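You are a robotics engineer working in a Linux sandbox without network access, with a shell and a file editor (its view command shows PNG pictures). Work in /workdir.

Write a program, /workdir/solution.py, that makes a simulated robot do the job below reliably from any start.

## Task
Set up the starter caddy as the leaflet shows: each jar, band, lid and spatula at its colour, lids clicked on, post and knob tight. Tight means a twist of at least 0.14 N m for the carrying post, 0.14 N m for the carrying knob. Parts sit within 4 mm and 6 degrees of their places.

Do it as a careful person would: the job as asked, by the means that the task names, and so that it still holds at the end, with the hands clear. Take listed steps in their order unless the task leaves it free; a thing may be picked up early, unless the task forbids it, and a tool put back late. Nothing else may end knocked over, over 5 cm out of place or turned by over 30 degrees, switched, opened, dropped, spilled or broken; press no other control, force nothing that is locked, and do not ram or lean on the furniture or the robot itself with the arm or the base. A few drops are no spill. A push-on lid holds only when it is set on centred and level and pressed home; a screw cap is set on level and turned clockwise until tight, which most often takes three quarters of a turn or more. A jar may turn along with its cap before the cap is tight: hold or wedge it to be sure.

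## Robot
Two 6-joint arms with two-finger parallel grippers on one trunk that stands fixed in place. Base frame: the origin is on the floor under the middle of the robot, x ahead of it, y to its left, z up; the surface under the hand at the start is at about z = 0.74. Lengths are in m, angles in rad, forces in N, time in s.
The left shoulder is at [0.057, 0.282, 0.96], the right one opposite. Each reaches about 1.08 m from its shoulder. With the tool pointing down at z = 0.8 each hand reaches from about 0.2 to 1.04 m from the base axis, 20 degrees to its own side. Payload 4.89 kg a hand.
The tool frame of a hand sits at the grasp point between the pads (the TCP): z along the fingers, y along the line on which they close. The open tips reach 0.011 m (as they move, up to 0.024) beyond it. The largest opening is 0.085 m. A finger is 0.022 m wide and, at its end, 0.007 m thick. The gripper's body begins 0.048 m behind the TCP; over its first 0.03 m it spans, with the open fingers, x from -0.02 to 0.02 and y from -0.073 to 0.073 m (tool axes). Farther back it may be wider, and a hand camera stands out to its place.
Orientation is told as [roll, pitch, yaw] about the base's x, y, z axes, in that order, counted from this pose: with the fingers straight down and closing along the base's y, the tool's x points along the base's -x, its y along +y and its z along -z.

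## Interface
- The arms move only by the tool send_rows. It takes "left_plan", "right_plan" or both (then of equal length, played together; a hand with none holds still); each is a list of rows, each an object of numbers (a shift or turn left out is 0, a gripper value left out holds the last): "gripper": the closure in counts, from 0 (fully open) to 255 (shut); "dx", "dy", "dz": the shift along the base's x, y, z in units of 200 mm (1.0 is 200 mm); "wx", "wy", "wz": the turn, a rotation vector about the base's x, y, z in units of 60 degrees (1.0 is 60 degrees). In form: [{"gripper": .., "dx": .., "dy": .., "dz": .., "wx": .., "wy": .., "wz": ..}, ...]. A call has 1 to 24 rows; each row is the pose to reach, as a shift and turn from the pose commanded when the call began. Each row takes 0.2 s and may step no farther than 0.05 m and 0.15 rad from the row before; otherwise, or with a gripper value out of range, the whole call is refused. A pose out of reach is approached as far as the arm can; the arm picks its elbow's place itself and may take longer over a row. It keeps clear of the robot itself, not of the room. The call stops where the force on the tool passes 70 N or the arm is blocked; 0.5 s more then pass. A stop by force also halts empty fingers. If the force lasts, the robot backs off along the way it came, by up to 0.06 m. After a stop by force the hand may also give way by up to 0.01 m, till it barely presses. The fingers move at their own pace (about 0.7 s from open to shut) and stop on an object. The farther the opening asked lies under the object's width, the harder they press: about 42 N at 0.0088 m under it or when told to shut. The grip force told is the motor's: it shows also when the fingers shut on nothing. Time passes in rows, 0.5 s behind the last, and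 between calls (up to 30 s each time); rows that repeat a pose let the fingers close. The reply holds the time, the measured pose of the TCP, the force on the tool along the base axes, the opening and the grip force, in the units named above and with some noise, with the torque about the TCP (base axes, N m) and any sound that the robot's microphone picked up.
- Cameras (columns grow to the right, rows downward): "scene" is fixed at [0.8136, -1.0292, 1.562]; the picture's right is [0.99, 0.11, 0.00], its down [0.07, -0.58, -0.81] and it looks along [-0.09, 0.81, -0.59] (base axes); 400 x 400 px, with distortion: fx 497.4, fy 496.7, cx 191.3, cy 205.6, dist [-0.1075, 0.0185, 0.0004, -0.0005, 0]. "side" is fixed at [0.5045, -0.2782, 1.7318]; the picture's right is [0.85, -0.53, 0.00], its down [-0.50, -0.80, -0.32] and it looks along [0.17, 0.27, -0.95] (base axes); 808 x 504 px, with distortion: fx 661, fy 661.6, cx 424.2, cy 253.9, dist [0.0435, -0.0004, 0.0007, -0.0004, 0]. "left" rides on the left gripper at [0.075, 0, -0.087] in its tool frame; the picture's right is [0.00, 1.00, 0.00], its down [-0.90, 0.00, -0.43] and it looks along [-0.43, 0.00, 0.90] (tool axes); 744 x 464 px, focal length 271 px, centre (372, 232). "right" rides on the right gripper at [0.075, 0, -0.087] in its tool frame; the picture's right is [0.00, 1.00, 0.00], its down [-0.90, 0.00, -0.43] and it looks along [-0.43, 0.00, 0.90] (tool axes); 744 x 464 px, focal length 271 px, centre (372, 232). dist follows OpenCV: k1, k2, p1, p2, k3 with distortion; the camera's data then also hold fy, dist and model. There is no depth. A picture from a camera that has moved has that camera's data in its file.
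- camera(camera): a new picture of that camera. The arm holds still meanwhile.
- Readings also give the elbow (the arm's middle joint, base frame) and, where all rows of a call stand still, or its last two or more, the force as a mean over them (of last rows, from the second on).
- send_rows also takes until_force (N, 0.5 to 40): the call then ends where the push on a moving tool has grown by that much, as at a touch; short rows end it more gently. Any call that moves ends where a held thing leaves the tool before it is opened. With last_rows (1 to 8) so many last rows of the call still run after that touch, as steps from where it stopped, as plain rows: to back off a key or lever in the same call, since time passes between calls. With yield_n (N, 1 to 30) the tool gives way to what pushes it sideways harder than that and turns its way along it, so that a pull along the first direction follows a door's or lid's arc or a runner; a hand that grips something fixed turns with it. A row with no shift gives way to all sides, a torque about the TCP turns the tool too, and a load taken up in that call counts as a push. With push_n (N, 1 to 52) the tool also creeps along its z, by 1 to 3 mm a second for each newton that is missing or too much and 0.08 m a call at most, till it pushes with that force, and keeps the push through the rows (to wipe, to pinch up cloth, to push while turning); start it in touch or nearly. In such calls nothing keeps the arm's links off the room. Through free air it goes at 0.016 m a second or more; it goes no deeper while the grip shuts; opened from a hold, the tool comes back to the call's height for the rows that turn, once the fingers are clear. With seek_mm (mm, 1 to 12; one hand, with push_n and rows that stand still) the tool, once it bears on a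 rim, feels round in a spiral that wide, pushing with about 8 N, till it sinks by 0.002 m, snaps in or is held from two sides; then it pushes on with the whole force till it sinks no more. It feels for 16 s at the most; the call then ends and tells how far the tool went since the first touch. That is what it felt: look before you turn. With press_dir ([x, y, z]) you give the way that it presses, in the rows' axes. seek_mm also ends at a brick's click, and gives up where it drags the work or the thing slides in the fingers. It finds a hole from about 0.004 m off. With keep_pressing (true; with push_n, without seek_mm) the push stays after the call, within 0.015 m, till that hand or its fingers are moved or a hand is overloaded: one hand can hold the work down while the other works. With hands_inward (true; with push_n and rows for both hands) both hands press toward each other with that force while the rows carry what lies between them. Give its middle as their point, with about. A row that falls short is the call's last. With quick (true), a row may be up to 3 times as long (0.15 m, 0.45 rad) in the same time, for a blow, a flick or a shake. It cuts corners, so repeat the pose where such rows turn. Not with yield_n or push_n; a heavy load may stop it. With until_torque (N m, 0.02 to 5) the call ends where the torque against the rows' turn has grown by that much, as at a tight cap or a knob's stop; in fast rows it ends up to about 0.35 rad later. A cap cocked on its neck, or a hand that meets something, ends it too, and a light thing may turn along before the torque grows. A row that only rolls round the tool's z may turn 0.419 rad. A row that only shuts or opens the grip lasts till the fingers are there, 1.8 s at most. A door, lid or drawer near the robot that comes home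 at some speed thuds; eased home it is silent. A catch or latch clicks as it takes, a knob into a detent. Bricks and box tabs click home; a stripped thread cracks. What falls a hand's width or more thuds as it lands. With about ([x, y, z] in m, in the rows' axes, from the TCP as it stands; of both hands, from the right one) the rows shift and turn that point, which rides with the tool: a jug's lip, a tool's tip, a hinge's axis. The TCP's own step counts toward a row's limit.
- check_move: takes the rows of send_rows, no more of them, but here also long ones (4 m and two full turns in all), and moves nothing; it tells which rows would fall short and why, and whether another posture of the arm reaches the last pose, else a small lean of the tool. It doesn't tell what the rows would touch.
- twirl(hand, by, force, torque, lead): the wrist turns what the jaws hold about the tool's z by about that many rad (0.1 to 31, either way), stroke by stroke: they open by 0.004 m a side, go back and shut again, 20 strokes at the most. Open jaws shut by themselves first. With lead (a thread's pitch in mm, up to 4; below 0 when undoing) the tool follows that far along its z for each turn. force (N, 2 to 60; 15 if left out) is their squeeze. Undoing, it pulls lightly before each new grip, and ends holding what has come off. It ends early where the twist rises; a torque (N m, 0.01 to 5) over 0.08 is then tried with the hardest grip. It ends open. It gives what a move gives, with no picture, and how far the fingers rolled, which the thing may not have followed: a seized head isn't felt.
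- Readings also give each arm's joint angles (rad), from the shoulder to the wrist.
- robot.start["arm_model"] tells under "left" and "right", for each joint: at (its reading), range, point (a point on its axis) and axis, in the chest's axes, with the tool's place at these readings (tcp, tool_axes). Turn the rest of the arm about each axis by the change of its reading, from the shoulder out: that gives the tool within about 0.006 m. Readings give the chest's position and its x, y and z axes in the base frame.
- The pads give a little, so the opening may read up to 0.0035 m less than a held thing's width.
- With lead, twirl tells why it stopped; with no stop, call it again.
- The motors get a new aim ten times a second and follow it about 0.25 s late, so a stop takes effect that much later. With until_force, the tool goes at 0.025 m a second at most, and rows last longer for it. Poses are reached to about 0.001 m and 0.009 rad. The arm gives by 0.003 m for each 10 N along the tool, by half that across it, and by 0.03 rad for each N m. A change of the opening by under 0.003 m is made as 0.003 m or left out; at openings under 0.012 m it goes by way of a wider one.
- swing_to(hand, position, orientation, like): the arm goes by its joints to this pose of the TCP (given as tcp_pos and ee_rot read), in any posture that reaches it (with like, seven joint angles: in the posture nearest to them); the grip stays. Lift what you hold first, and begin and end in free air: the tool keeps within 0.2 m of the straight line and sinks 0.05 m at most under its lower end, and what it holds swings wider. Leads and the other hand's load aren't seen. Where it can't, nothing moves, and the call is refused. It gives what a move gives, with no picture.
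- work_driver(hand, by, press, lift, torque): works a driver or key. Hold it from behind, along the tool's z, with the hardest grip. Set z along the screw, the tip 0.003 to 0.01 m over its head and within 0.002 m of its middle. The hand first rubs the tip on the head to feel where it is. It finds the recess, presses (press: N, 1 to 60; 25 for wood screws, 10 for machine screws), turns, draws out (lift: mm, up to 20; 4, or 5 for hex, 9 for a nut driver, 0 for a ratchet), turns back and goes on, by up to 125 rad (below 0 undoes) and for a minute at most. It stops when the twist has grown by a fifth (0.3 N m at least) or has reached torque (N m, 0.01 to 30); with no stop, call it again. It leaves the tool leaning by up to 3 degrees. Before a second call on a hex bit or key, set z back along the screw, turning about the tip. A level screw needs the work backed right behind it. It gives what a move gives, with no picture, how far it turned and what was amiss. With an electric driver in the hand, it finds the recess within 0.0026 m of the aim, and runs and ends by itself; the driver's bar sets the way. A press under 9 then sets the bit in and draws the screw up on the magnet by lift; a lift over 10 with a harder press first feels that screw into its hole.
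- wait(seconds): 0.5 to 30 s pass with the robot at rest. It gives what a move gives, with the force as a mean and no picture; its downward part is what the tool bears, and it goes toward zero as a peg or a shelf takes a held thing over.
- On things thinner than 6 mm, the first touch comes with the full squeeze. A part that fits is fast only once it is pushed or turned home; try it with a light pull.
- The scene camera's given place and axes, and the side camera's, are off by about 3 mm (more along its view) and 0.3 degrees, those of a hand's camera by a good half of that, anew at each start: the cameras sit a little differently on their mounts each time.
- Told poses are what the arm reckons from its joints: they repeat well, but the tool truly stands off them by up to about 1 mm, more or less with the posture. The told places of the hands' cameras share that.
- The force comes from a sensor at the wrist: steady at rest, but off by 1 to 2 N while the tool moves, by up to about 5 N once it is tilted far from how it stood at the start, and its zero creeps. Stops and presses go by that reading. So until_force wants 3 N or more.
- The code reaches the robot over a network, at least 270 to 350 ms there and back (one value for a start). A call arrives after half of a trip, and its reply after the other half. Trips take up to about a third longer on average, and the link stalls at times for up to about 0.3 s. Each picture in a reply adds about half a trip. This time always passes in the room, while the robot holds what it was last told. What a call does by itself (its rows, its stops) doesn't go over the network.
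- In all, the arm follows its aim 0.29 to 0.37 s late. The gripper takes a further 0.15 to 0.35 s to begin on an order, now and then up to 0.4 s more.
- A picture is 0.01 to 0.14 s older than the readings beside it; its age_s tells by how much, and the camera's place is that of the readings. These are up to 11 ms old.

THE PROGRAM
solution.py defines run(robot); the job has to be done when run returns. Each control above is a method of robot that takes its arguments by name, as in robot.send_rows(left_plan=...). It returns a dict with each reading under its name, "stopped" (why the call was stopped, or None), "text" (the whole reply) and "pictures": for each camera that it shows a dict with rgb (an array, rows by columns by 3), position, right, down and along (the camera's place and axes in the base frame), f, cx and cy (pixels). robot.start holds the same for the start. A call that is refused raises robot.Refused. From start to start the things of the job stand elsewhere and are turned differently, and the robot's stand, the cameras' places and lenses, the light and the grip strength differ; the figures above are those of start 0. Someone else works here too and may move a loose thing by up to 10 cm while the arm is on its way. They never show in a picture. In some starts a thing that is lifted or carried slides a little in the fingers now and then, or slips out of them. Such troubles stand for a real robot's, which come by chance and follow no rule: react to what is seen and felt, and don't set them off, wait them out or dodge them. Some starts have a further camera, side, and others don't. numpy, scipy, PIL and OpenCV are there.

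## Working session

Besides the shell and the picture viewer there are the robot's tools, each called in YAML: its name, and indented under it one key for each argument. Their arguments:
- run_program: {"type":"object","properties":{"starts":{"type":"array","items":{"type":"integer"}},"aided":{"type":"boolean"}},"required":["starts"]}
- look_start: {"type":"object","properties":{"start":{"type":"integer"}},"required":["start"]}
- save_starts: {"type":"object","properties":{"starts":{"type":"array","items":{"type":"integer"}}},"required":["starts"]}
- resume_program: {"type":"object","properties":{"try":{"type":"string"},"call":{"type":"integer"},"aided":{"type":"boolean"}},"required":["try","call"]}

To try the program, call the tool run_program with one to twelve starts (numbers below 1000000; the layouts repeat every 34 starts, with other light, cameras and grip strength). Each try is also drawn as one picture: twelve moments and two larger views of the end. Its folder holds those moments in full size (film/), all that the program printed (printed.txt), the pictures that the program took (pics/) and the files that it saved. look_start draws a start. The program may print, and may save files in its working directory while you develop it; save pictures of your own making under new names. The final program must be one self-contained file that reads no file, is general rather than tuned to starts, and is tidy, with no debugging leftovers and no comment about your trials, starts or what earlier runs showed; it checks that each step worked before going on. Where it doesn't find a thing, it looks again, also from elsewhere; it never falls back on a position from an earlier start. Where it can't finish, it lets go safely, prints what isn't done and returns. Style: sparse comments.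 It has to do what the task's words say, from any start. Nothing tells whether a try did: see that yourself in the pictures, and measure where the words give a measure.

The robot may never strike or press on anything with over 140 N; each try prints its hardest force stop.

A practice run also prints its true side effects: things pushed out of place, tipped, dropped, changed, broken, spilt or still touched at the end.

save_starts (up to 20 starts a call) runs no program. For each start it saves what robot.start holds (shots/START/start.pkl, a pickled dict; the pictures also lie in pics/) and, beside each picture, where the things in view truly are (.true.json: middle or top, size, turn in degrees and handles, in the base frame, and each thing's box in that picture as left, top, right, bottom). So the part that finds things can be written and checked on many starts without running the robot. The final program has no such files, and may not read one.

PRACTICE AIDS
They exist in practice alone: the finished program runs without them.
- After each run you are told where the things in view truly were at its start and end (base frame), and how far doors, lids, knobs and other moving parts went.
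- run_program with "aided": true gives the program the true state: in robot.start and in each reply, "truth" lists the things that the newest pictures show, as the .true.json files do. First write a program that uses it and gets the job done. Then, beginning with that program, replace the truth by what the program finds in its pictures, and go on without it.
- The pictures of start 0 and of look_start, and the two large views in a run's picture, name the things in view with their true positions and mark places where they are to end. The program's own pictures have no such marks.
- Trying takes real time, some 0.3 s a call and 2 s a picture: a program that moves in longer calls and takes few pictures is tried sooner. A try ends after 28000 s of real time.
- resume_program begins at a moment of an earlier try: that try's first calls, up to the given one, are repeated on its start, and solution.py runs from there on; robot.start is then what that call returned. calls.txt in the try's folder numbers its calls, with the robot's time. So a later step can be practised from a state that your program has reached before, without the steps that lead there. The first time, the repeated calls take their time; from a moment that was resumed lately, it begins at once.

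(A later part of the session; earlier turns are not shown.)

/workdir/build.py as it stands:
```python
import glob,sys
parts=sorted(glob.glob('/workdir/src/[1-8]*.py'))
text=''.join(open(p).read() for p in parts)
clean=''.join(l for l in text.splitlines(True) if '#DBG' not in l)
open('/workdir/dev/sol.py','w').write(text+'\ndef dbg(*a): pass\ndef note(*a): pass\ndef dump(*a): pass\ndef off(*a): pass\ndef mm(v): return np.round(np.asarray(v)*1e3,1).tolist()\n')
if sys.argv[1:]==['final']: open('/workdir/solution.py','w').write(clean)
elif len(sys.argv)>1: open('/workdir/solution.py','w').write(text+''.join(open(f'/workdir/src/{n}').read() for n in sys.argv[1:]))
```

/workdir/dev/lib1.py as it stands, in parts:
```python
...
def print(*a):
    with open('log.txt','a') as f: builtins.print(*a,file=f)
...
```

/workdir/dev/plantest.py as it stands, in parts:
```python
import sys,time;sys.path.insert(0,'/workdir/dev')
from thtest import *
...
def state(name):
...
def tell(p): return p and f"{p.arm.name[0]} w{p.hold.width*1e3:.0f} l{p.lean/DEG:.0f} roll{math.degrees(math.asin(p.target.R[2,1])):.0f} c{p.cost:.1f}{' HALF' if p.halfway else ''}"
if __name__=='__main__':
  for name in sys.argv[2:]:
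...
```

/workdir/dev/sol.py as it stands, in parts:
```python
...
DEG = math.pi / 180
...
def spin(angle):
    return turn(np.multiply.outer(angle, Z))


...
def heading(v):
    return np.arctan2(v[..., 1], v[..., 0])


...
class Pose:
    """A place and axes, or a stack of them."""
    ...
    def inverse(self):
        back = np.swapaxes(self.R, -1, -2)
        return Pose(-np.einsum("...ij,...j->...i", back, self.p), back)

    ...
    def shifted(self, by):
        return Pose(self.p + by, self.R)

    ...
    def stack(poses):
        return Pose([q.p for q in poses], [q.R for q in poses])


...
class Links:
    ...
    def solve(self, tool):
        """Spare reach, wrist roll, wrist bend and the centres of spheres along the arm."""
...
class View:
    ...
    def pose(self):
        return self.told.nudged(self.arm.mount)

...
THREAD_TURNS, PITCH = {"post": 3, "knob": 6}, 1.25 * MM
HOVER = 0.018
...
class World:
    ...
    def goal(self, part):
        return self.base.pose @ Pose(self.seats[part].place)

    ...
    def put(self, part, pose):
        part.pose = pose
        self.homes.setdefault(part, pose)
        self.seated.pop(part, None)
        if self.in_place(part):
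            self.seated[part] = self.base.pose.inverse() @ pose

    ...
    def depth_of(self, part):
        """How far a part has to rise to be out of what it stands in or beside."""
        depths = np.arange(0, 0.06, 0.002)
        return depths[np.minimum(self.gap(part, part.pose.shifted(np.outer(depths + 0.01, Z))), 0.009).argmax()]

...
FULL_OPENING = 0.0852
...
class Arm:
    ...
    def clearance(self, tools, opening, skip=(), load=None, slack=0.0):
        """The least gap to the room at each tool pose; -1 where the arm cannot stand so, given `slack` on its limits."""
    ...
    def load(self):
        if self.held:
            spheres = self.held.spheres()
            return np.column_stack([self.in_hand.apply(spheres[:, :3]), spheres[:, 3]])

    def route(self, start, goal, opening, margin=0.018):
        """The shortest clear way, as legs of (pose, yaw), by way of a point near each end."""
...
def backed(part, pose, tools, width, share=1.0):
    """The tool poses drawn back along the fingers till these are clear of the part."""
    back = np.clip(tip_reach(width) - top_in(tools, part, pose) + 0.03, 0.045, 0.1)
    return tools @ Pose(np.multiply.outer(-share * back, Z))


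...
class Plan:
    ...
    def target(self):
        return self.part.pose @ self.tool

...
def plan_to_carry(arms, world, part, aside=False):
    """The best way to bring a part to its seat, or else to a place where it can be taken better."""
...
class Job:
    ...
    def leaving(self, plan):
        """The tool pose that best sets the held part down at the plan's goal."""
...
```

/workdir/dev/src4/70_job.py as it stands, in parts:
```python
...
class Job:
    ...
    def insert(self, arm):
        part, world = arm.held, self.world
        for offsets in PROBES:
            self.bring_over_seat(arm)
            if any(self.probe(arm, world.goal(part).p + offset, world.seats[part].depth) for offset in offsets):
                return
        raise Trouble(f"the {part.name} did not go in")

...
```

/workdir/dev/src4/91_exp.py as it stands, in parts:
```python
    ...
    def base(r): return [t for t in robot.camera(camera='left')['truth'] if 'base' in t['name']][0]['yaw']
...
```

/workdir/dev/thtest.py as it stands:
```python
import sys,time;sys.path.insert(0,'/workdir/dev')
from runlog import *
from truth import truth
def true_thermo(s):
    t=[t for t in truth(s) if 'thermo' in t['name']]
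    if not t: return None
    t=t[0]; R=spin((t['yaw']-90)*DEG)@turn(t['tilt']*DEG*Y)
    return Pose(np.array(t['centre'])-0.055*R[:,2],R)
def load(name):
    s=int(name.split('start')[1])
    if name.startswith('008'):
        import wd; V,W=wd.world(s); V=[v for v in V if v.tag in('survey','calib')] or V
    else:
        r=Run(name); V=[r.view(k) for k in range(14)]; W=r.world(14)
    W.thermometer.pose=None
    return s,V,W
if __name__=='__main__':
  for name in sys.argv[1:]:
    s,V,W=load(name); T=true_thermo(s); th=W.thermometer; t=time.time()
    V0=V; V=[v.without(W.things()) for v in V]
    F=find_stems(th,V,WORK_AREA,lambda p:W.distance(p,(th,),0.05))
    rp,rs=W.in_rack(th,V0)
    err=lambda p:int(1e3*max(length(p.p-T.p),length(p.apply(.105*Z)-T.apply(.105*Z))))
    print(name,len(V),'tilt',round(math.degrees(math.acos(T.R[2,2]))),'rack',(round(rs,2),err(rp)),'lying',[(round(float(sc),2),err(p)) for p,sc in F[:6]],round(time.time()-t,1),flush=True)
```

run_program:
  starts: [175,204,205,206,208,210,211,214,218,221,222,233]

```text
start 175: the program ran to its end; ended at 1564 s after 665 calls; force stops 0; side effects: none; picture: runs/029_start175/film.png
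truly, at the start (base frame, m): caddy base middle [0.697, 0.046, 0.76], turned -45.0 degrees; rye starter jar middle [0.503, 0.029, 0.779], turned -94.0 degrees; level band middle [0.785, -0.141, 0.746], turned -77.0 degrees; jar spatula middle [0.829, -0.224, 0.812], turned -47.0 degrees; wheat starter jar middle [0.693, 0.263, 0.779], turned 155.0 degrees; level band middle [0.682, -0.173, 0.746], turned 61.0 degrees; jar spatula middle [0.921, -0.137, 0.812], turned -47.0 degrees; spelt starter jar middle [0.459, 0.102, 0.779], turned 134.0 degrees; level band middle [0.889, 0.083, 0.746], turned -64.0 degrees; jar spatula middle [0.768, -0.281, 0.812], turned -47.0 degrees; barley starter jar middle [0.555, 0.165, 0.779], turned 69.0 degrees; level band middle [0.831, -0.057, 0.746], turned -43.0 degrees; jar spatula middle [0.86, -0.195, 0.812], turned -47.0 degrees; long thermometer middle [1.037, -0.007, 0.75], turned -87.0 degrees; marker pen middle [0.798, -0.252, 0.81], turned -47.0 degrees; jar lid middle [0.607, 0.388, 0.748], turned 63.0 degrees
truly, at the end (base frame, m): caddy base middle [0.696, 0.046, 0.76], turned -45.0 degrees; rye starter jar middle [0.69, 0.111, 0.789], turned -14.0 degrees; level band middle [0.69, 0.111, 0.796], turned -27.0 degrees; jar spatula middle [0.652, 0.148, 0.812], turned -45.0 degrees; wheat starter jar middle [0.762, 0.04, 0.789], turned 105.0 degrees; level band middle [0.762, 0.04, 0.796], turned 130.0 degrees; jar spatula middle [0.798, 0.003, 0.812], turned -44.0 degrees; spelt starter jar middle [0.631, 0.052, 0.789], turned 134.0 degrees; level band middle [0.63, 0.052, 0.796], turned 166.0 degrees; jar spatula middle [0.594, 0.089, 0.812], turned -45.0 degrees; barley starter jar middle [0.702, -0.019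, 0.789], turned 39.0 degrees; level band middle [0.702, -0.02, 0.796], turned -159.0 degrees; jar spatula middle [0.74, -0.056, 0.812], turned -45.0 degrees; long thermometer middle [0.65, 0.0, 0.801], turned 152.0 degrees; marker pen middle [0.739, 0.089, 0.81], turned -37.0 degrees; jar lid middle [0.69, 0.111, 0.823], turned 23.0 degrees
The caddy is set up.

start 204: the program ran to its end; ended at 1418 s after 596 calls; force stops 0; side effects: none; picture: runs/029_start204/film.png
truly, at the start (base frame, m): caddy base middle [0.672, -0.012, 0.76], turned -46.0 degrees; rye starter jar middle [0.543, -0.114, 0.779], turned 125.0 degrees; level band middle [0.769, -0.159, 0.746], turned -52.0 degrees; jar spatula middle [0.841, -0.22, 0.812], turned -45.0 degrees; wheat starter jar middle [0.623, 0.219, 0.779], turned 149.0 degrees; level band middle [0.697, -0.238, 0.746], turned 91.0 degrees; jar spatula middle [0.93, -0.131, 0.812], turned -45.0 degrees; spelt starter jar middle [0.464, 0.044, 0.779], turned -107.0 degrees; level band middle [0.832, 0.039, 0.746], turned -18.0 degrees; jar spatula middle [0.781, -0.279, 0.812], turned -45.0 degrees; barley starter jar middle [0.552, 0.117, 0.779], turned -71.0 degrees; level band middle [0.83, -0.104, 0.746], turned -123.0 degrees; jar spatula middle [0.87, -0.19, 0.812], turned -45.0 degrees; long thermometer middle [0.752, -0.312, 0.75], turned -154.0 degrees; marker pen middle [0.811, -0.25, 0.81], turned -45.0 degrees; jar lid middle [0.698, 0.306, 0.748], turned 99.0 degrees
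truly, at the end (base frame, m): caddy base middle [0.671, -0.012, 0.76], turned -46.0 degrees; rye starter jar middle [0.667, 0.053, 0.789], turned 155.0 degrees; level band middle [0.667, 0.053, 0.796], turned 8.0 degrees; jar spatula middle [0.629, 0.091, 0.812], turned -47.0 degrees; wheat starter jar middle [0.736, -0.019, 0.789], turned 149.0 degrees; level band middle [0.736, -0.019, 0.796], turned 150.0 degrees; jar spatula middle [0.773, -0.057, 0.812], turned -45.0 degrees; spelt starter jar middle [0.606, -0.005, 0.789], turned -117.0 degrees; level band middle [0.606, -0.006, 0.796], turned -149.0 degrees; jar spatula middle [0.569, 0.033, 0.812], turned -46.0 degrees; barley starter jar middle [0.676, -0.077, 0.789], turned -76.0 degrees; level band middle [0.675, -0.077, 0.796], turned -83.0 degrees; jar spatula middle [0.713, -0.115, 0.812], turned -46.0 degrees; long thermometer middle [0.624, -0.058, 0.801], turned 160.0 degrees; marker pen middle [0.715, 0.031, 0.81], turned -35.0 degrees; jar lid middle [0.667, 0.053, 0.823], turned 149.0 degrees
The caddy is set up.

start 205: the program ran to its end; ended at 1485 s after 606 calls; force stops 0; side effects: none; picture: runs/029_start205/film.png
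truly, at the start (base frame, m): caddy base middle [0.703, 0.097, 0.76], turned -44.0 degrees; rye starter jar middle [0.515, 0.067, 0.779], turned 153.0 degrees; level band middle [0.789, -0.068, 0.746], turned -26.0 degrees; jar spatula middle [0.876, -0.114, 0.812], turned -45.0 degrees; wheat starter jar middle [0.769, 0.298, 0.779], turned 81.0 degrees; level band middle [0.603, -0.053, 0.746], turned -166.0 degrees; jar spatula middle [0.965, -0.025, 0.812], turned -45.0 degrees; spelt starter jar middle [0.514, 0.219, 0.779], turned 40.0 degrees; level band middle [0.943, 0.07, 0.746], turned -39.0 degrees; jar spatula middle [0.817, -0.173, 0.812], turned -45.0 degrees; barley starter jar middle [0.627, 0.292, 0.779], turned 84.0 degrees; level band middle [0.868, 0.005, 0.746], turned -40.0 degrees; jar spatula middle [0.906, -0.084, 0.812], turned -45.0 degrees; long thermometer middle [0.764, -0.209, 0.75], turned -126.0 degrees; marker pen middle [0.846, -0.143, 0.81], turned -45.0 degrees; jar lid middle [0.645, 0.475, 0.748], turned -34.0 degrees
truly, at the end (base frame, m): caddy base middle [0.703, 0.097, 0.76], turned -44.0 degrees; rye starter jar middle [0.697, 0.162, 0.789], turned 163.0 degrees; level band middle [0.697, 0.161, 0.796], turned 60.0 degrees; jar spatula middle [0.659, 0.199, 0.812], turned -44.0 degrees; wheat starter jar middle [0.769, 0.092, 0.789], turned 109.0 degrees; level band middle [0.769, 0.092, 0.796], turned -95.0 degrees; jar spatula middle [0.806, 0.055, 0.812], turned -45.0 degrees; spelt starter jar middle [0.638, 0.102, 0.789], turned 30.0 degrees; level band middle [0.639, 0.102, 0.796], turned -38.0 degrees; jar spatula middle [0.6, 0.139, 0.812], turned -45.0 degrees; barley starter jar middle [0.709, 0.032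, 0.789], turned 43.0 degrees; level band middle [0.709, 0.032, 0.796], turned -150.0 degrees; jar spatula middle [0.747, -0.005, 0.812], turned -44.0 degrees; long thermometer middle [0.657, 0.05, 0.801], turned 134.0 degrees; marker pen middle [0.746, 0.141, 0.81], turned -45.0 degrees; jar lid middle [0.697, 0.162, 0.823], turned -3.0 degrees
The caddy is set up.

start 206: the program ran to its end; ended at 1465 s after 618 calls; force stops 0; side effects: none; picture: runs/029_start206/film.png
truly, at the start (base frame, m): caddy base middle [0.677, 0.013, 0.76], turned -41.0 degrees; rye starter jar middle [0.417, 0.033, 0.779], turned -97.0 degrees; level band middle [0.6, -0.14, 0.746], turned -64.0 degrees; jar spatula middle [0.819, -0.252, 0.812], turned -41.0 degrees; wheat starter jar middle [0.658, 0.24, 0.779], turned 117.0 degrees; level band middle [0.662, -0.223, 0.746], turned 104.0 degrees; jar spatula middle [0.902, -0.158, 0.812], turned -41.0 degrees; spelt starter jar middle [0.45, 0.129, 0.779], turned -137.0 degrees; level band middle [0.897, 0.003, 0.746], turned -153.0 degrees; jar spatula middle [0.763, -0.315, 0.812], turned -41.0 degrees; barley starter jar middle [0.558, 0.185, 0.779], turned -7.0 degrees; level band middle [0.767, -0.165, 0.746], turned 160.0 degrees; jar spatula middle [0.847, -0.221, 0.812], turned -41.0 degrees; long thermometer middle [0.872, -0.189, 0.801], turned -41.0 degrees; marker pen middle [0.791, -0.284, 0.81], turned -41.0 degrees; jar lid middle [0.6, 0.347, 0.748], turned -65.0 degrees
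truly, at the end (base frame, m): caddy base middle [0.677, 0.013, 0.76], turned -42.0 degrees; rye starter jar middle [0.668, 0.077, 0.789], turned -116.0 degrees; level band middle [0.668, 0.077, 0.796], turned -25.0 degrees; jar spatula middle [0.629, 0.113, 0.812], turned -43.0 degrees; wheat starter jar middle [0.744, 0.011, 0.789], turned 67.0 degrees; level band middle [0.743, 0.01, 0.796], turned 135.0 degrees; jar spatula middle [0.782, -0.024, 0.812], turned -42.0 degrees; spelt starter jar middle [0.612, 0.015, 0.789], turned -138.0 degrees; level band middle [0.613, 0.014, 0.796], turned -140.0 degrees; jar spatula middle [0.573, 0.05, 0.812], turned -42.0 degrees; barley starter jar middle [0.687, -0.052, 0.789], turned -36.0 degrees; level band middle [0.687, -0.051, 0.796], turned -163.0 degrees; jar spatula middle [0.726, -0.087, 0.812], turned -42.0 degrees; long thermometer middle [0.634, -0.037, 0.801], turned -42.0 degrees; marker pen middle [0.719, 0.058, 0.81], turned -21.0 degrees; jar lid middle [0.668, 0.077, 0.823], turned -105.0 degrees
The caddy is set up.

start 208: the program ran to its end; ended at 1909 s after 769 calls; force stops 0; side effects: none; picture: runs/029_start208/film.png
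truly, at the start (base frame, m): caddy base middle [0.661, 0.011, 0.76], turned -45.0 degrees; rye starter jar middle [0.537, -0.073, 0.779], turned 135.0 degrees; level band middle [0.762, -0.169, 0.746], turned 50.0 degrees; jar spatula middle [0.873, -0.196, 0.812], turned -48.0 degrees; wheat starter jar middle [0.718, 0.167, 0.779], turned 120.0 degrees; level band middle [0.666, -0.23, 0.746], turned 116.0 degrees; jar spatula middle [0.967, -0.111, 0.812], turned -48.0 degrees; spelt starter jar middle [0.447, 0.05, 0.779], turned -65.0 degrees; level band middle [0.901, -0.043, 0.746], turned -99.0 degrees; jar spatula middle [0.811, -0.252, 0.812], turned -48.0 degrees; barley starter jar middle [0.582, 0.18, 0.779], turned -70.0 degrees; level band middle [0.819, -0.095, 0.746], turned -72.0 degrees; jar spatula middle [0.904, -0.167, 0.812], turned -48.0 degrees; long thermometer middle [0.8, 0.075, 0.75], turned 14.0 degrees; marker pen middle [0.842, -0.224, 0.81], turned -48.0 degrees; jar lid middle [0.6, 0.324, 0.748], turned 142.0 degrees
truly, at the end (base frame, m): caddy base middle [0.662, 0.01, 0.76], turned -45.0 degrees; rye starter jar middle [0.656, 0.075, 0.789], turned -145.0 degrees; level band middle [0.656, 0.075, 0.796], turned 89.0 degrees; jar spatula middle [0.619, 0.113, 0.812], turned -46.0 degrees; wheat starter jar middle [0.727, 0.004, 0.789], turned 79.0 degrees; level band middle [0.727, 0.005, 0.796], turned 146.0 degrees; jar spatula middle [0.764, -0.033, 0.812], turned -47.0 degrees; spelt starter jar middle [0.597, 0.016, 0.789], turned -71.0 degrees; level band middle [0.597, 0.016, 0.796], turned -72.0 degrees; jar spatula middle [0.56, 0.053, 0.812], turned -45.0 degrees; barley starter jar middle [0.667, -0.055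, 0.789], turned -70.0 degrees; level band middle [0.668, -0.054, 0.796], turned 148.0 degrees; jar spatula middle [0.704, -0.092, 0.812], turned -45.0 degrees; long thermometer middle [0.615, -0.036, 0.801], turned 135.0 degrees; marker pen middle [0.705, 0.054, 0.81], turned -38.0 degrees; jar lid middle [0.656, 0.075, 0.823], turned 112.0 degrees
The caddy is set up.

start 210: the program ran to its end; ended at 2909 s after 1253 calls; force stops 0; side effects: none; picture: runs/029_start210/film.png
truly, at the start (base frame, m): caddy base middle [0.76, 0.037, 0.76], turned -88.0 degrees; rye starter jar middle [0.591, 0.183, 0.779], turned 62.0 degrees; level band middle [0.644, -0.169, 0.746], turned -106.0 degrees; jar spatula middle [0.742, -0.249, 0.812], turned -90.0 degrees; wheat starter jar middle [0.926, 0.136, 0.779], turned 74.0 degrees; level band middle [0.613, -0.027, 0.746], turned -23.0 degrees; jar spatula middle [0.868, -0.25, 0.812], turned -90.0 degrees; spelt starter jar middle [0.675, 0.237, 0.779], turned -87.0 degrees; level band middle [0.933, -0.097, 0.746], turned -110.0 degrees; jar spatula middle [0.658, -0.248, 0.812], turned -90.0 degrees; barley starter jar middle [0.841, 0.215, 0.779], turned -71.0 degrees; level band middle [0.791, -0.17, 0.746], turned -9.0 degrees; jar spatula middle [0.784, -0.249, 0.812], turned -90.0 degrees; long thermometer middle [0.825, -0.247, 0.801], turned -90.0 degrees; marker pen middle [0.7, -0.249, 0.81], turned -90.0 degrees; jar lid middle [0.929, 0.228, 0.748], turned 50.0 degrees
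truly, at the end (base frame, m): caddy base middle [0.76, 0.037, 0.76], turned -88.0 degrees; rye starter jar middle [0.8, 0.088, 0.789], turned 83.0 degrees; level band middle [0.8, 0.087, 0.796], turned -66.0 degrees; jar spatula middle [0.798, 0.141, 0.812], turned -89.0 degrees; wheat starter jar middle [0.804, -0.012, 0.789], turned 154.0 degrees; level band middle [0.804, -0.012, 0.796], turned -43.0 degrees; jar spatula middle [0.806, -0.064, 0.812], turned -88.0 degrees; spelt starter jar middle [0.716, 0.084, 0.789], turned -97.0 degrees; level band middle [0.716, 0.084, 0.796], turned -110.0 degrees; jar spatula middle [0.714, 0.138, 0.812], turned -88.0 degrees; barley starter jar middle [0.72, -0.016, 0.789], turned -61.0 degrees; level band middle [0.72, -0.016, 0.796], turned 41.0 degrees; jar spatula middle [0.722, -0.068, 0.812], turned -89.0 degrees; long thermometer middle [0.694, 0.033, 0.801], turned -80.0 degrees; marker pen middle [0.701, -0.253, 0.81], turned -94.0 degrees; jar lid middle [0.8, 0.088, 0.823], turned 50.0 degrees
Not done: the pen (no clear way for the right arm).

start 211: the program ran to its end; ended at 1477 s after 607 calls; force stops 0; side effects: none; picture: runs/029_start211/film.png
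truly, at the start (base frame, m): caddy base middle [0.521, 0.078, 0.76], turned -141.0 degrees; rye starter jar middle [0.369, 0.166, 0.779], turned 45.0 degrees; level band middle [0.721, -0.039, 0.746], turned -41.0 degrees; jar spatula middle [0.821, -0.08, 0.812], turned -43.0 degrees; wheat starter jar middle [0.587, 0.37, 0.779], turned 63.0 degrees; level band middle [0.597, -0.088, 0.746], turned 131.0 degrees; jar spatula middle [0.907, 0.013, 0.812], turned -43.0 degrees; spelt starter jar middle [0.438, 0.211, 0.779], turned 176.0 degrees; level band middle [0.84, 0.128, 0.746], turned 142.0 degrees; jar spatula middle [0.764, -0.142, 0.812], turned -43.0 degrees; barley starter jar middle [0.631, 0.281, 0.779], turned 0.0 degrees; level band middle [0.75, 0.074, 0.746], turned -35.0 degrees; jar spatula middle [0.85, -0.049, 0.812], turned -43.0 degrees; long thermometer middle [0.695, -0.197, 0.75], turned -120.0 degrees; marker pen middle [0.793, -0.111, 0.81], turned -43.0 degrees; jar lid middle [0.547, 0.453, 0.748], turned 108.0 degrees
truly, at the end (base frame, m): caddy base middle [0.52, 0.078, 0.76], turned -142.0 degrees; rye starter jar middle [0.586, 0.075, 0.789], turned 45.0 degrees; level band middle [0.586, 0.075, 0.796], turned -61.0 degrees; jar spatula middle [0.628, 0.108, 0.812], turned 37.0 degrees; wheat starter jar middle [0.507, 0.015, 0.789], turned -7.0 degrees; level band middle [0.508, 0.015, 0.796], turned 110.0 degrees; jar spatula middle [0.465, -0.019, 0.812], turned 38.0 degrees; spelt starter jar middle [0.534, 0.142, 0.789], turned -144.0 degrees; level band middle [0.534, 0.141, 0.796], turned 72.0 degrees; jar spatula middle [0.576, 0.174, 0.812], turned 38.0 degrees; barley starter jar middle [0.455, 0.08, 0.789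], turned -20.0 degrees; level band middle [0.456, 0.08, 0.796], turned 65.0 degrees; jar spatula middle [0.414, 0.047, 0.812], turned 38.0 degrees; long thermometer middle [0.48, 0.124, 0.801], turned 113.0 degrees; marker pen middle [0.558, 0.029, 0.81], turned -73.0 degrees; jar lid middle [0.586, 0.075, 0.823], turned 58.0 degrees
The caddy is set up.

start 214: the program ran to its end; ended at 1520 s after 688 calls; force stops 0; side effects: none; picture: runs/029_start214/film.png
truly, at the start (base frame, m): caddy base middle [0.586, -0.002, 0.76], turned -121.0 degrees; rye starter jar middle [0.377, 0.075, 0.779], turned 51.0 degrees; level band middle [0.71, -0.121, 0.746], turned -40.0 degrees; jar spatula middle [0.84, -0.156, 0.812], turned -47.0 degrees; wheat starter jar middle [0.682, 0.22, 0.779], turned -110.0 degrees; level band middle [0.68, -0.231, 0.746], turned -128.0 degrees; jar spatula middle [0.932, -0.07, 0.812], turned -47.0 degrees; spelt starter jar middle [0.456, 0.145, 0.779], turned -17.0 degrees; level band middle [0.84, 0.082, 0.746], turned 126.0 degrees; jar spatula middle [0.778, -0.213, 0.812], turned -47.0 degrees; barley starter jar middle [0.529, 0.23, 0.779], turned -49.0 degrees; level band middle [0.811, -0.05, 0.746], turned -51.0 degrees; jar spatula middle [0.871, -0.127, 0.812], turned -47.0 degrees; long thermometer middle [0.899, -0.098, 0.801], turned -47.0 degrees; marker pen middle [0.809, -0.185, 0.81], turned -47.0 degrees; jar lid middle [0.518, 0.35, 0.748], turned 43.0 degrees
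truly, at the end (base frame, m): caddy base middle [0.585, -0.002, 0.76], turned -121.0 degrees; rye starter jar middle [0.648, 0.019, 0.789], turned 38.0 degrees; level band middle [0.648, 0.019, 0.796], turned -81.0 degrees; jar spatula middle [0.675, 0.064, 0.812], turned -122.0 degrees; wheat starter jar middle [0.596, -0.067, 0.789], turned -129.0 degrees; level band middle [0.597, -0.067, 0.796], turned -167.0 degrees; jar spatula middle [0.568, -0.111, 0.812], turned -121.0 degrees; spelt starter jar middle [0.575, 0.062, 0.789], turned -27.0 degrees; level band middle [0.575, 0.062, 0.796], turned 108.0 degrees; jar spatula middle [0.603, 0.108, 0.812], turned -121.0 degrees; barley starter jar middle [0.524, -0.023, 0.789], turned -69.0 degrees; level band middle [0.524, -0.023, 0.796], turned 79.0 degrees; jar spatula middle [0.496, -0.068, 0.812], turned -122.0 degrees; long thermometer middle [0.53, 0.032, 0.801], turned -48.0 degrees; marker pen middle [0.638, -0.034, 0.81], turned -37.0 degrees; jar lid middle [0.648, 0.019, 0.823], turned 13.0 degrees
The caddy is set up.

start 218: the program ran to its end; ended at 1482 s after 597 calls; force stops 0; side effects: none; picture: runs/029_start218/film.png
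truly, at the start (base frame, m): caddy base middle [0.661, 0.152, 0.76], turned -45.0 degrees; rye starter jar middle [0.482, 0.077, 0.779], turned -97.0 degrees; level band middle [0.765, -0.041, 0.746], turned -51.0 degrees; jar spatula middle [0.848, -0.074, 0.812], turned -46.0 degrees; wheat starter jar middle [0.684, 0.317, 0.779], turned -45.0 degrees; level band middle [0.687, -0.108, 0.746], turned 172.0 degrees; jar spatula middle [0.939, 0.014, 0.812], turned -46.0 degrees; spelt starter jar middle [0.492, 0.259, 0.779], turned 55.0 degrees; level band middle [0.846, 0.173, 0.746], turned -173.0 degrees; jar spatula middle [0.788, -0.132, 0.812], turned -46.0 degrees; barley starter jar middle [0.546, 0.381, 0.779], turned 118.0 degrees; level band middle [0.819, 0.03, 0.746], turned -57.0 degrees; jar spatula middle [0.878, -0.044, 0.812], turned -46.0 degrees; long thermometer middle [0.616, -0.016, 0.75], turned -141.0 degrees; marker pen middle [0.818, -0.103, 0.81], turned -46.0 degrees; jar lid middle [0.633, 0.503, 0.748], turned 123.0 degrees
truly, at the end (base frame, m): caddy base middle [0.662, 0.151, 0.76], turned -46.0 degrees; rye starter jar middle [0.657, 0.216, 0.789], turned -77.0 degrees; level band middle [0.658, 0.216, 0.796], turned 18.0 degrees; jar spatula middle [0.62, 0.254, 0.812], turned -47.0 degrees; wheat starter jar middle [0.727, 0.145, 0.789], turned -95.0 degrees; level band middle [0.727, 0.145, 0.796], turned -118.0 degrees; jar spatula middle [0.763, 0.106, 0.812], turned -45.0 degrees; spelt starter jar middle [0.597, 0.158, 0.789], turned 45.0 degrees; level band middle [0.597, 0.158, 0.796], turned 57.0 degrees; jar spatula middle [0.56, 0.195, 0.812], turned -47.0 degrees; barley starter jar middle [0.666, 0.086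, 0.789], turned 68.0 degrees; level band middle [0.666, 0.086, 0.796], turned -166.0 degrees; jar spatula middle [0.703, 0.048, 0.812], turned -46.0 degrees; long thermometer middle [0.615, 0.106, 0.801], turned 149.0 degrees; marker pen middle [0.706, 0.194, 0.81], turned -26.0 degrees; jar lid middle [0.657, 0.216, 0.823], turned 153.0 degrees
The caddy is set up.

start 221: the program ran to its end; ended at 1571 s after 634 calls; force stops 0; side effects: none; picture: runs/029_start221/film.png
truly, at the start (base frame, m): caddy base middle [0.647, 0.11, 0.76], turned 40.0 degrees; rye starter jar middle [0.437, 0.132, 0.779], turned 140.0 degrees; level band middle [0.743, -0.06, 0.746], turned -53.0 degrees; jar spatula middle [0.868, -0.049, 0.812], turned -47.0 degrees; wheat starter jar middle [0.615, 0.397, 0.779], turned -168.0 degrees; level band middle [0.698, -0.125, 0.746], turned 45.0 degrees; jar spatula middle [0.96, 0.037, 0.812], turned -47.0 degrees; spelt starter jar middle [0.479, 0.253, 0.779], turned -49.0 degrees; level band middle [0.888, 0.138, 0.746], turned -127.0 degrees; jar spatula middle [0.807, -0.107, 0.812], turned -47.0 degrees; barley starter jar middle [0.696, 0.332, 0.779], turned -59.0 degrees; level band middle [0.814, 0.039, 0.746], turned -56.0 degrees; jar spatula middle [0.899, -0.02, 0.812], turned -47.0 degrees; long thermometer middle [0.837, 0.198, 0.75], turned 151.0 degrees; marker pen middle [0.838, -0.078, 0.81], turned -47.0 degrees; jar lid middle [0.553, 0.47, 0.748], turned -164.0 degrees
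truly, at the end (base frame, m): caddy base middle [0.647, 0.112, 0.76], turned 39.0 degrees; rye starter jar middle [0.582, 0.114, 0.789], turned 141.0 degrees; level band middle [0.582, 0.114, 0.796], turned 77.0 degrees; jar spatula middle [0.54, 0.082, 0.812], turned 39.0 degrees; wheat starter jar middle [0.66, 0.177, 0.789], turned -147.0 degrees; level band middle [0.66, 0.177, 0.796], turned -15.0 degrees; jar spatula middle [0.701, 0.21, 0.812], turned -141.0 degrees; spelt starter jar middle [0.634, 0.048, 0.789], turned -109.0 degrees; level band middle [0.634, 0.049, 0.796], turned -167.0 degrees; jar spatula middle [0.593, 0.015, 0.812], turned 38.0 degrees; barley starter jar middle [0.712, 0.111, 0.789], turned -109.0 degrees; level band middle [0.713, 0.111, 0.796], turned -85.0 degrees; jar spatula middle [0.754, 0.144, 0.812], turned 39.0 degrees; long thermometer middle [0.682, 0.062, 0.801], turned 138.0 degrees; marker pen middle [0.608, 0.161, 0.81], turned -67.0 degrees; jar lid middle [0.582, 0.114, 0.823], turned 126.0 degrees
The caddy is set up.

start 222: the program ran to its end; ended at 1486 s after 610 calls; force stops 0; side effects: none; picture: runs/029_start222/film.png
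truly, at the start (base frame, m): caddy base middle [0.614, -0.046, 0.76], turned -42.0 degrees; rye starter jar middle [0.387, 0.014, 0.779], turned 162.0 degrees; level band middle [0.734, -0.186, 0.746], turned -32.0 degrees; jar spatula middle [0.789, -0.283, 0.812], turned -43.0 degrees; wheat starter jar middle [0.652, 0.254, 0.779], turned 4.0 degrees; level band middle [0.52, -0.183, 0.746], turned -115.0 degrees; jar spatula middle [0.875, -0.191, 0.812], turned -43.0 degrees; spelt starter jar middle [0.463, 0.059, 0.779], turned -39.0 degrees; level band middle [0.851, -0.017, 0.746], turned 14.0 degrees; jar spatula middle [0.732, -0.344, 0.812], turned -43.0 degrees; barley starter jar middle [0.548, 0.199, 0.779], turned 180.0 degrees; level band middle [0.82, -0.135, 0.746], turned -128.0 degrees; jar spatula middle [0.818, -0.252, 0.812], turned -43.0 degrees; long thermometer middle [1.005, -0.154, 0.75], turned 33.0 degrees; marker pen middle [0.76, -0.314, 0.81], turned -43.0 degrees; jar lid middle [0.718, 0.353, 0.748], turned 55.0 degrees
truly, at the end (base frame, m): caddy base middle [0.614, -0.047, 0.76], turned -42.0 degrees; rye starter jar middle [0.606, 0.018, 0.789], turned 152.0 degrees; level band middle [0.606, 0.018, 0.796], turned 9.0 degrees; jar spatula middle [0.566, 0.053, 0.812], turned -43.0 degrees; wheat starter jar middle [0.68, -0.05, 0.789], turned -46.0 degrees; level band middle [0.68, -0.05, 0.796], turned -85.0 degrees; jar spatula middle [0.719, -0.085, 0.812], turned -42.0 degrees; spelt starter jar middle [0.549, -0.044, 0.789], turned -50.0 degrees; level band middle [0.55, -0.044, 0.796], turned 43.0 degrees; jar spatula middle [0.509, -0.009, 0.812], turned -43.0 degrees; barley starter jar middle [0.623, -0.111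, 0.789], turned 180.0 degrees; level band middle [0.623, -0.111, 0.796], turned 111.0 degrees; jar spatula middle [0.662, -0.147, 0.812], turned -43.0 degrees; long thermometer middle [0.57, -0.096, 0.801], turned 131.0 degrees; marker pen middle [0.655, -0.001, 0.81], turned -23.0 degrees; jar lid middle [0.606, 0.018, 0.823], turned 15.0 degrees
The caddy is set up.

start 233: the program ran to its end; ended at 1514 s after 603 calls; force stops 0; side effects: none; picture: runs/029_start233/film.png
truly, at the start (base frame, m): caddy base middle [0.762, -0.038, 0.76], turned 14.0 degrees; rye starter jar middle [0.609, 0.122, 0.779], turned -84.0 degrees; level band middle [0.705, -0.235, 0.746], turned -103.0 degrees; jar spatula middle [0.735, -0.334, 0.812], turned -92.0 degrees; wheat starter jar middle [0.893, 0.138, 0.779], turned -155.0 degrees; level band middle [0.589, -0.214, 0.746], turned -121.0 degrees; jar spatula middle [0.86, -0.337, 0.812], turned -92.0 degrees; spelt starter jar middle [0.716, 0.139, 0.779], turned -104.0 degrees; level band middle [0.889, -0.226, 0.746], turned -83.0 degrees; jar spatula middle [0.651, -0.331, 0.812], turned -92.0 degrees; barley starter jar middle [0.797, 0.144, 0.779], turned -86.0 degrees; level band middle [0.794, -0.235, 0.746], turned -160.0 degrees; jar spatula middle [0.776, -0.335, 0.812], turned -92.0 degrees; long thermometer middle [0.818, -0.334, 0.801], turned -92.0 degrees; marker pen middle [0.693, -0.333, 0.81], turned -92.0 degrees; jar lid middle [0.928, 0.25, 0.748], turned -151.0 degrees
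truly, at the end (base frame, m): caddy base middle [0.762, -0.039, 0.76], turned 15.0 degrees; rye starter jar middle [0.703, -0.011, 0.789], turned -94.0 degrees; level band middle [0.703, -0.01, 0.796], turned -13.0 degrees; jar spatula middle [0.652, -0.024, 0.812], turned 14.0 degrees; wheat starter jar middle [0.8, 0.014, 0.789], turned 145.0 degrees; level band middle [0.8, 0.015, 0.796], turned -31.0 degrees; jar spatula middle [0.85, 0.028, 0.812], turned 15.0 degrees; spelt starter jar middle [0.724, -0.092, 0.789], turned -124.0 degrees; level band middle [0.724, -0.091, 0.796], turned -163.0 degrees; jar spatula middle [0.673, -0.105, 0.812], turned 14.0 degrees; barley starter jar middle [0.821, -0.067, 0.789], turned -16.0 degrees; level band middle [0.821, -0.067, 0.796], turned 130.0 degrees; jar spatula middle [0.872, -0.053, 0.812], turned 14.0 degrees; long thermometer middle [0.778, -0.102, 0.801], turned -1.0 degrees; marker pen middle [0.746, 0.022, 0.81], turned -22.0 degrees; jar lid middle [0.703, -0.011, 0.823], turned 130.0 degrees
The caddy is set up.
```

View /workdir/runs/029_start210/film.png

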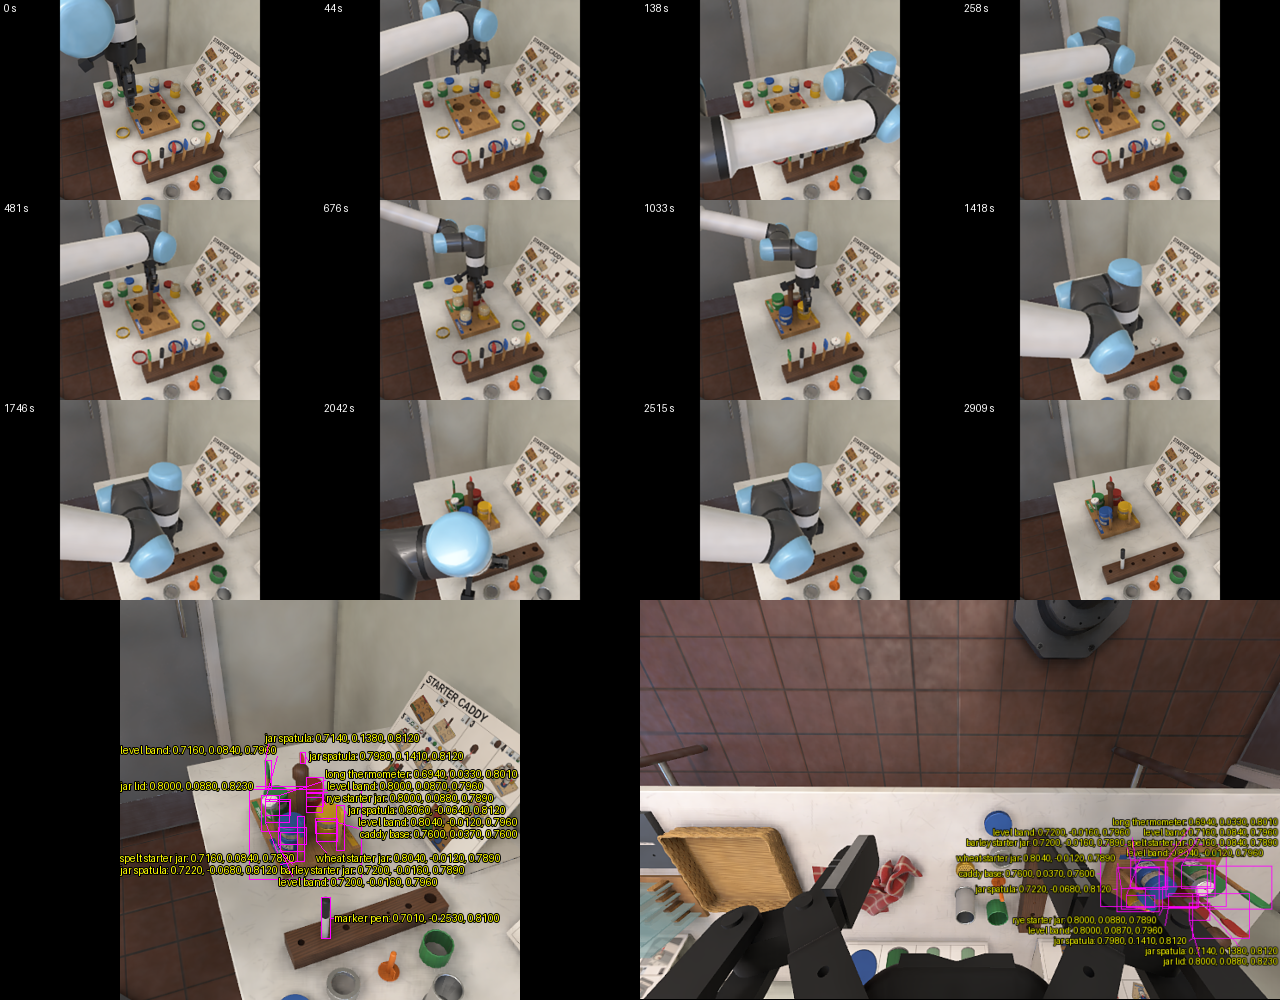

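```bash
cd /workdir; cat > dev/routetest.py <<'E'
import sys,time;sys.path.insert(0,'/workdir/dev')
from plantest import *
def check(name,kinds=None,verbose=False,jitter=None):
    W,arms=state(name); job=Job.__new__(Job); job.world=W; job.arms=arms; out=[]
    if jitter is not None:
        rng=np.random.default_rng(jitter); W.base.pose=Pose(W.base.pose.p+rng.normal(size=3)*(1e-3,1e-3,0),spin(rng.normal()*DEG)@W.base.pose.R)
    for a in arms: a.aim=a.tool=a.rest; a.opening=FULL_OPENING
    for part in W.parts:
        if not kinds or part.kind in kinds:
          for _ in range(3):
            p=plan_to_carry(arms,W,part)
            if not p: out.append(part.name+' NOPLAN'); break
            a=p.arm
            for o in arms:
                if o is not a: o.aim=o.tool=o.rest
            r1=a.route(a.aim,p.approach,max(a.opening,p.opening)) or a.route(a.aim,p.approach,max(a.opening,p.opening),0.008)
            a.aim=a.tool=p.target.shifted((W.depth_of(part)+HOVER)*Z); a.in_hand=p.tool.inverse(); a.held=part; part.pose=a.tool@a.in_hand; a.opening=p.hold.width
            over=job.leaving(p).shifted((p.depth+HOVER+0.01*(part.kind=='thermometer' and p.depth>0))*Z)
            r2=a.route(a.aim,over,a.opening) or a.route(a.aim,over,a.opening,0.008)
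            if verbose or not r1 or not r2:
                s=a.links.solve(Pose.stack([a.aim,over]))
                out.append(f"{part.name} {tell(p)} r1 {bool(r1)} r2 {bool(r2)} spare {np.round(s[0],3)} roll {np.round(s[1],2)} bend {np.round(s[2],2)} gap {np.round(a.clearance(Pose.stack([a.aim,over]),a.opening,(part,),a.load()),4)} yaw {heading(-over.R[:,0])/DEG:.0f}")
                check.last=(W,a,part,over,p)
                if check.stop and not r2: return out
            a.held=None; a.aim=a.tool=backed(part,over@a.in_hand,over,p.hold.width)
            if not p.halfway: break
            W.put(part,p.goal)
        W.put(part,W.goal(part).shifted(-THREAD_TURNS.get(part.kind,0)*PITCH*Z))
    return out
check.stop=False
if __name__=='__main__':
    kinds=None if sys.argv[1]=='all' else sys.argv[1].split(',')
    for name in sys.argv[2:]:
        t=time.time(); print(name,check(name,kinds,len(sys.argv)==3),round(time.time()-t),flush=True)
E
python build.py; python dev/routetest.py spatula,pen 012_start6
```

```text
012_start6 ['blue spatula r w21 l0 roll0 c0.7 r1 True r2 True spare [0.156 0.148] roll [0.06 0.27] bend [-0. -0.] gap [0.0166 0.018 ] yaw 2', 'green spatula r w21 l0 roll0 c0.7 r1 True r2 True spare [0.272 0.042] roll [0.07 0.51] bend [-0. -0.] gap [0.018 0.018] yaw 2', 'yellow spatula r w6 l0 roll0 c0.7 r1 True r2 True spare [0.076 0.073] roll [-1.52 -1.33] bend [-0. -0.] gap [0.018 0.018] yaw 92', 'red spatula r w21 l15 roll0 c2.0 r1 True r2 True spare [0.264 0.032] roll [0.07 0.48] bend [0.02 0.12] gap [0.018 0.018] yaw 2', 'pen r w14 l0 roll0 c0.5 r1 True r2 False spare [0.237 0.014] roll [ 0.07 -0.12] bend [-0. -0.] gap [0.018 0.018] yaw 29'] 7
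```

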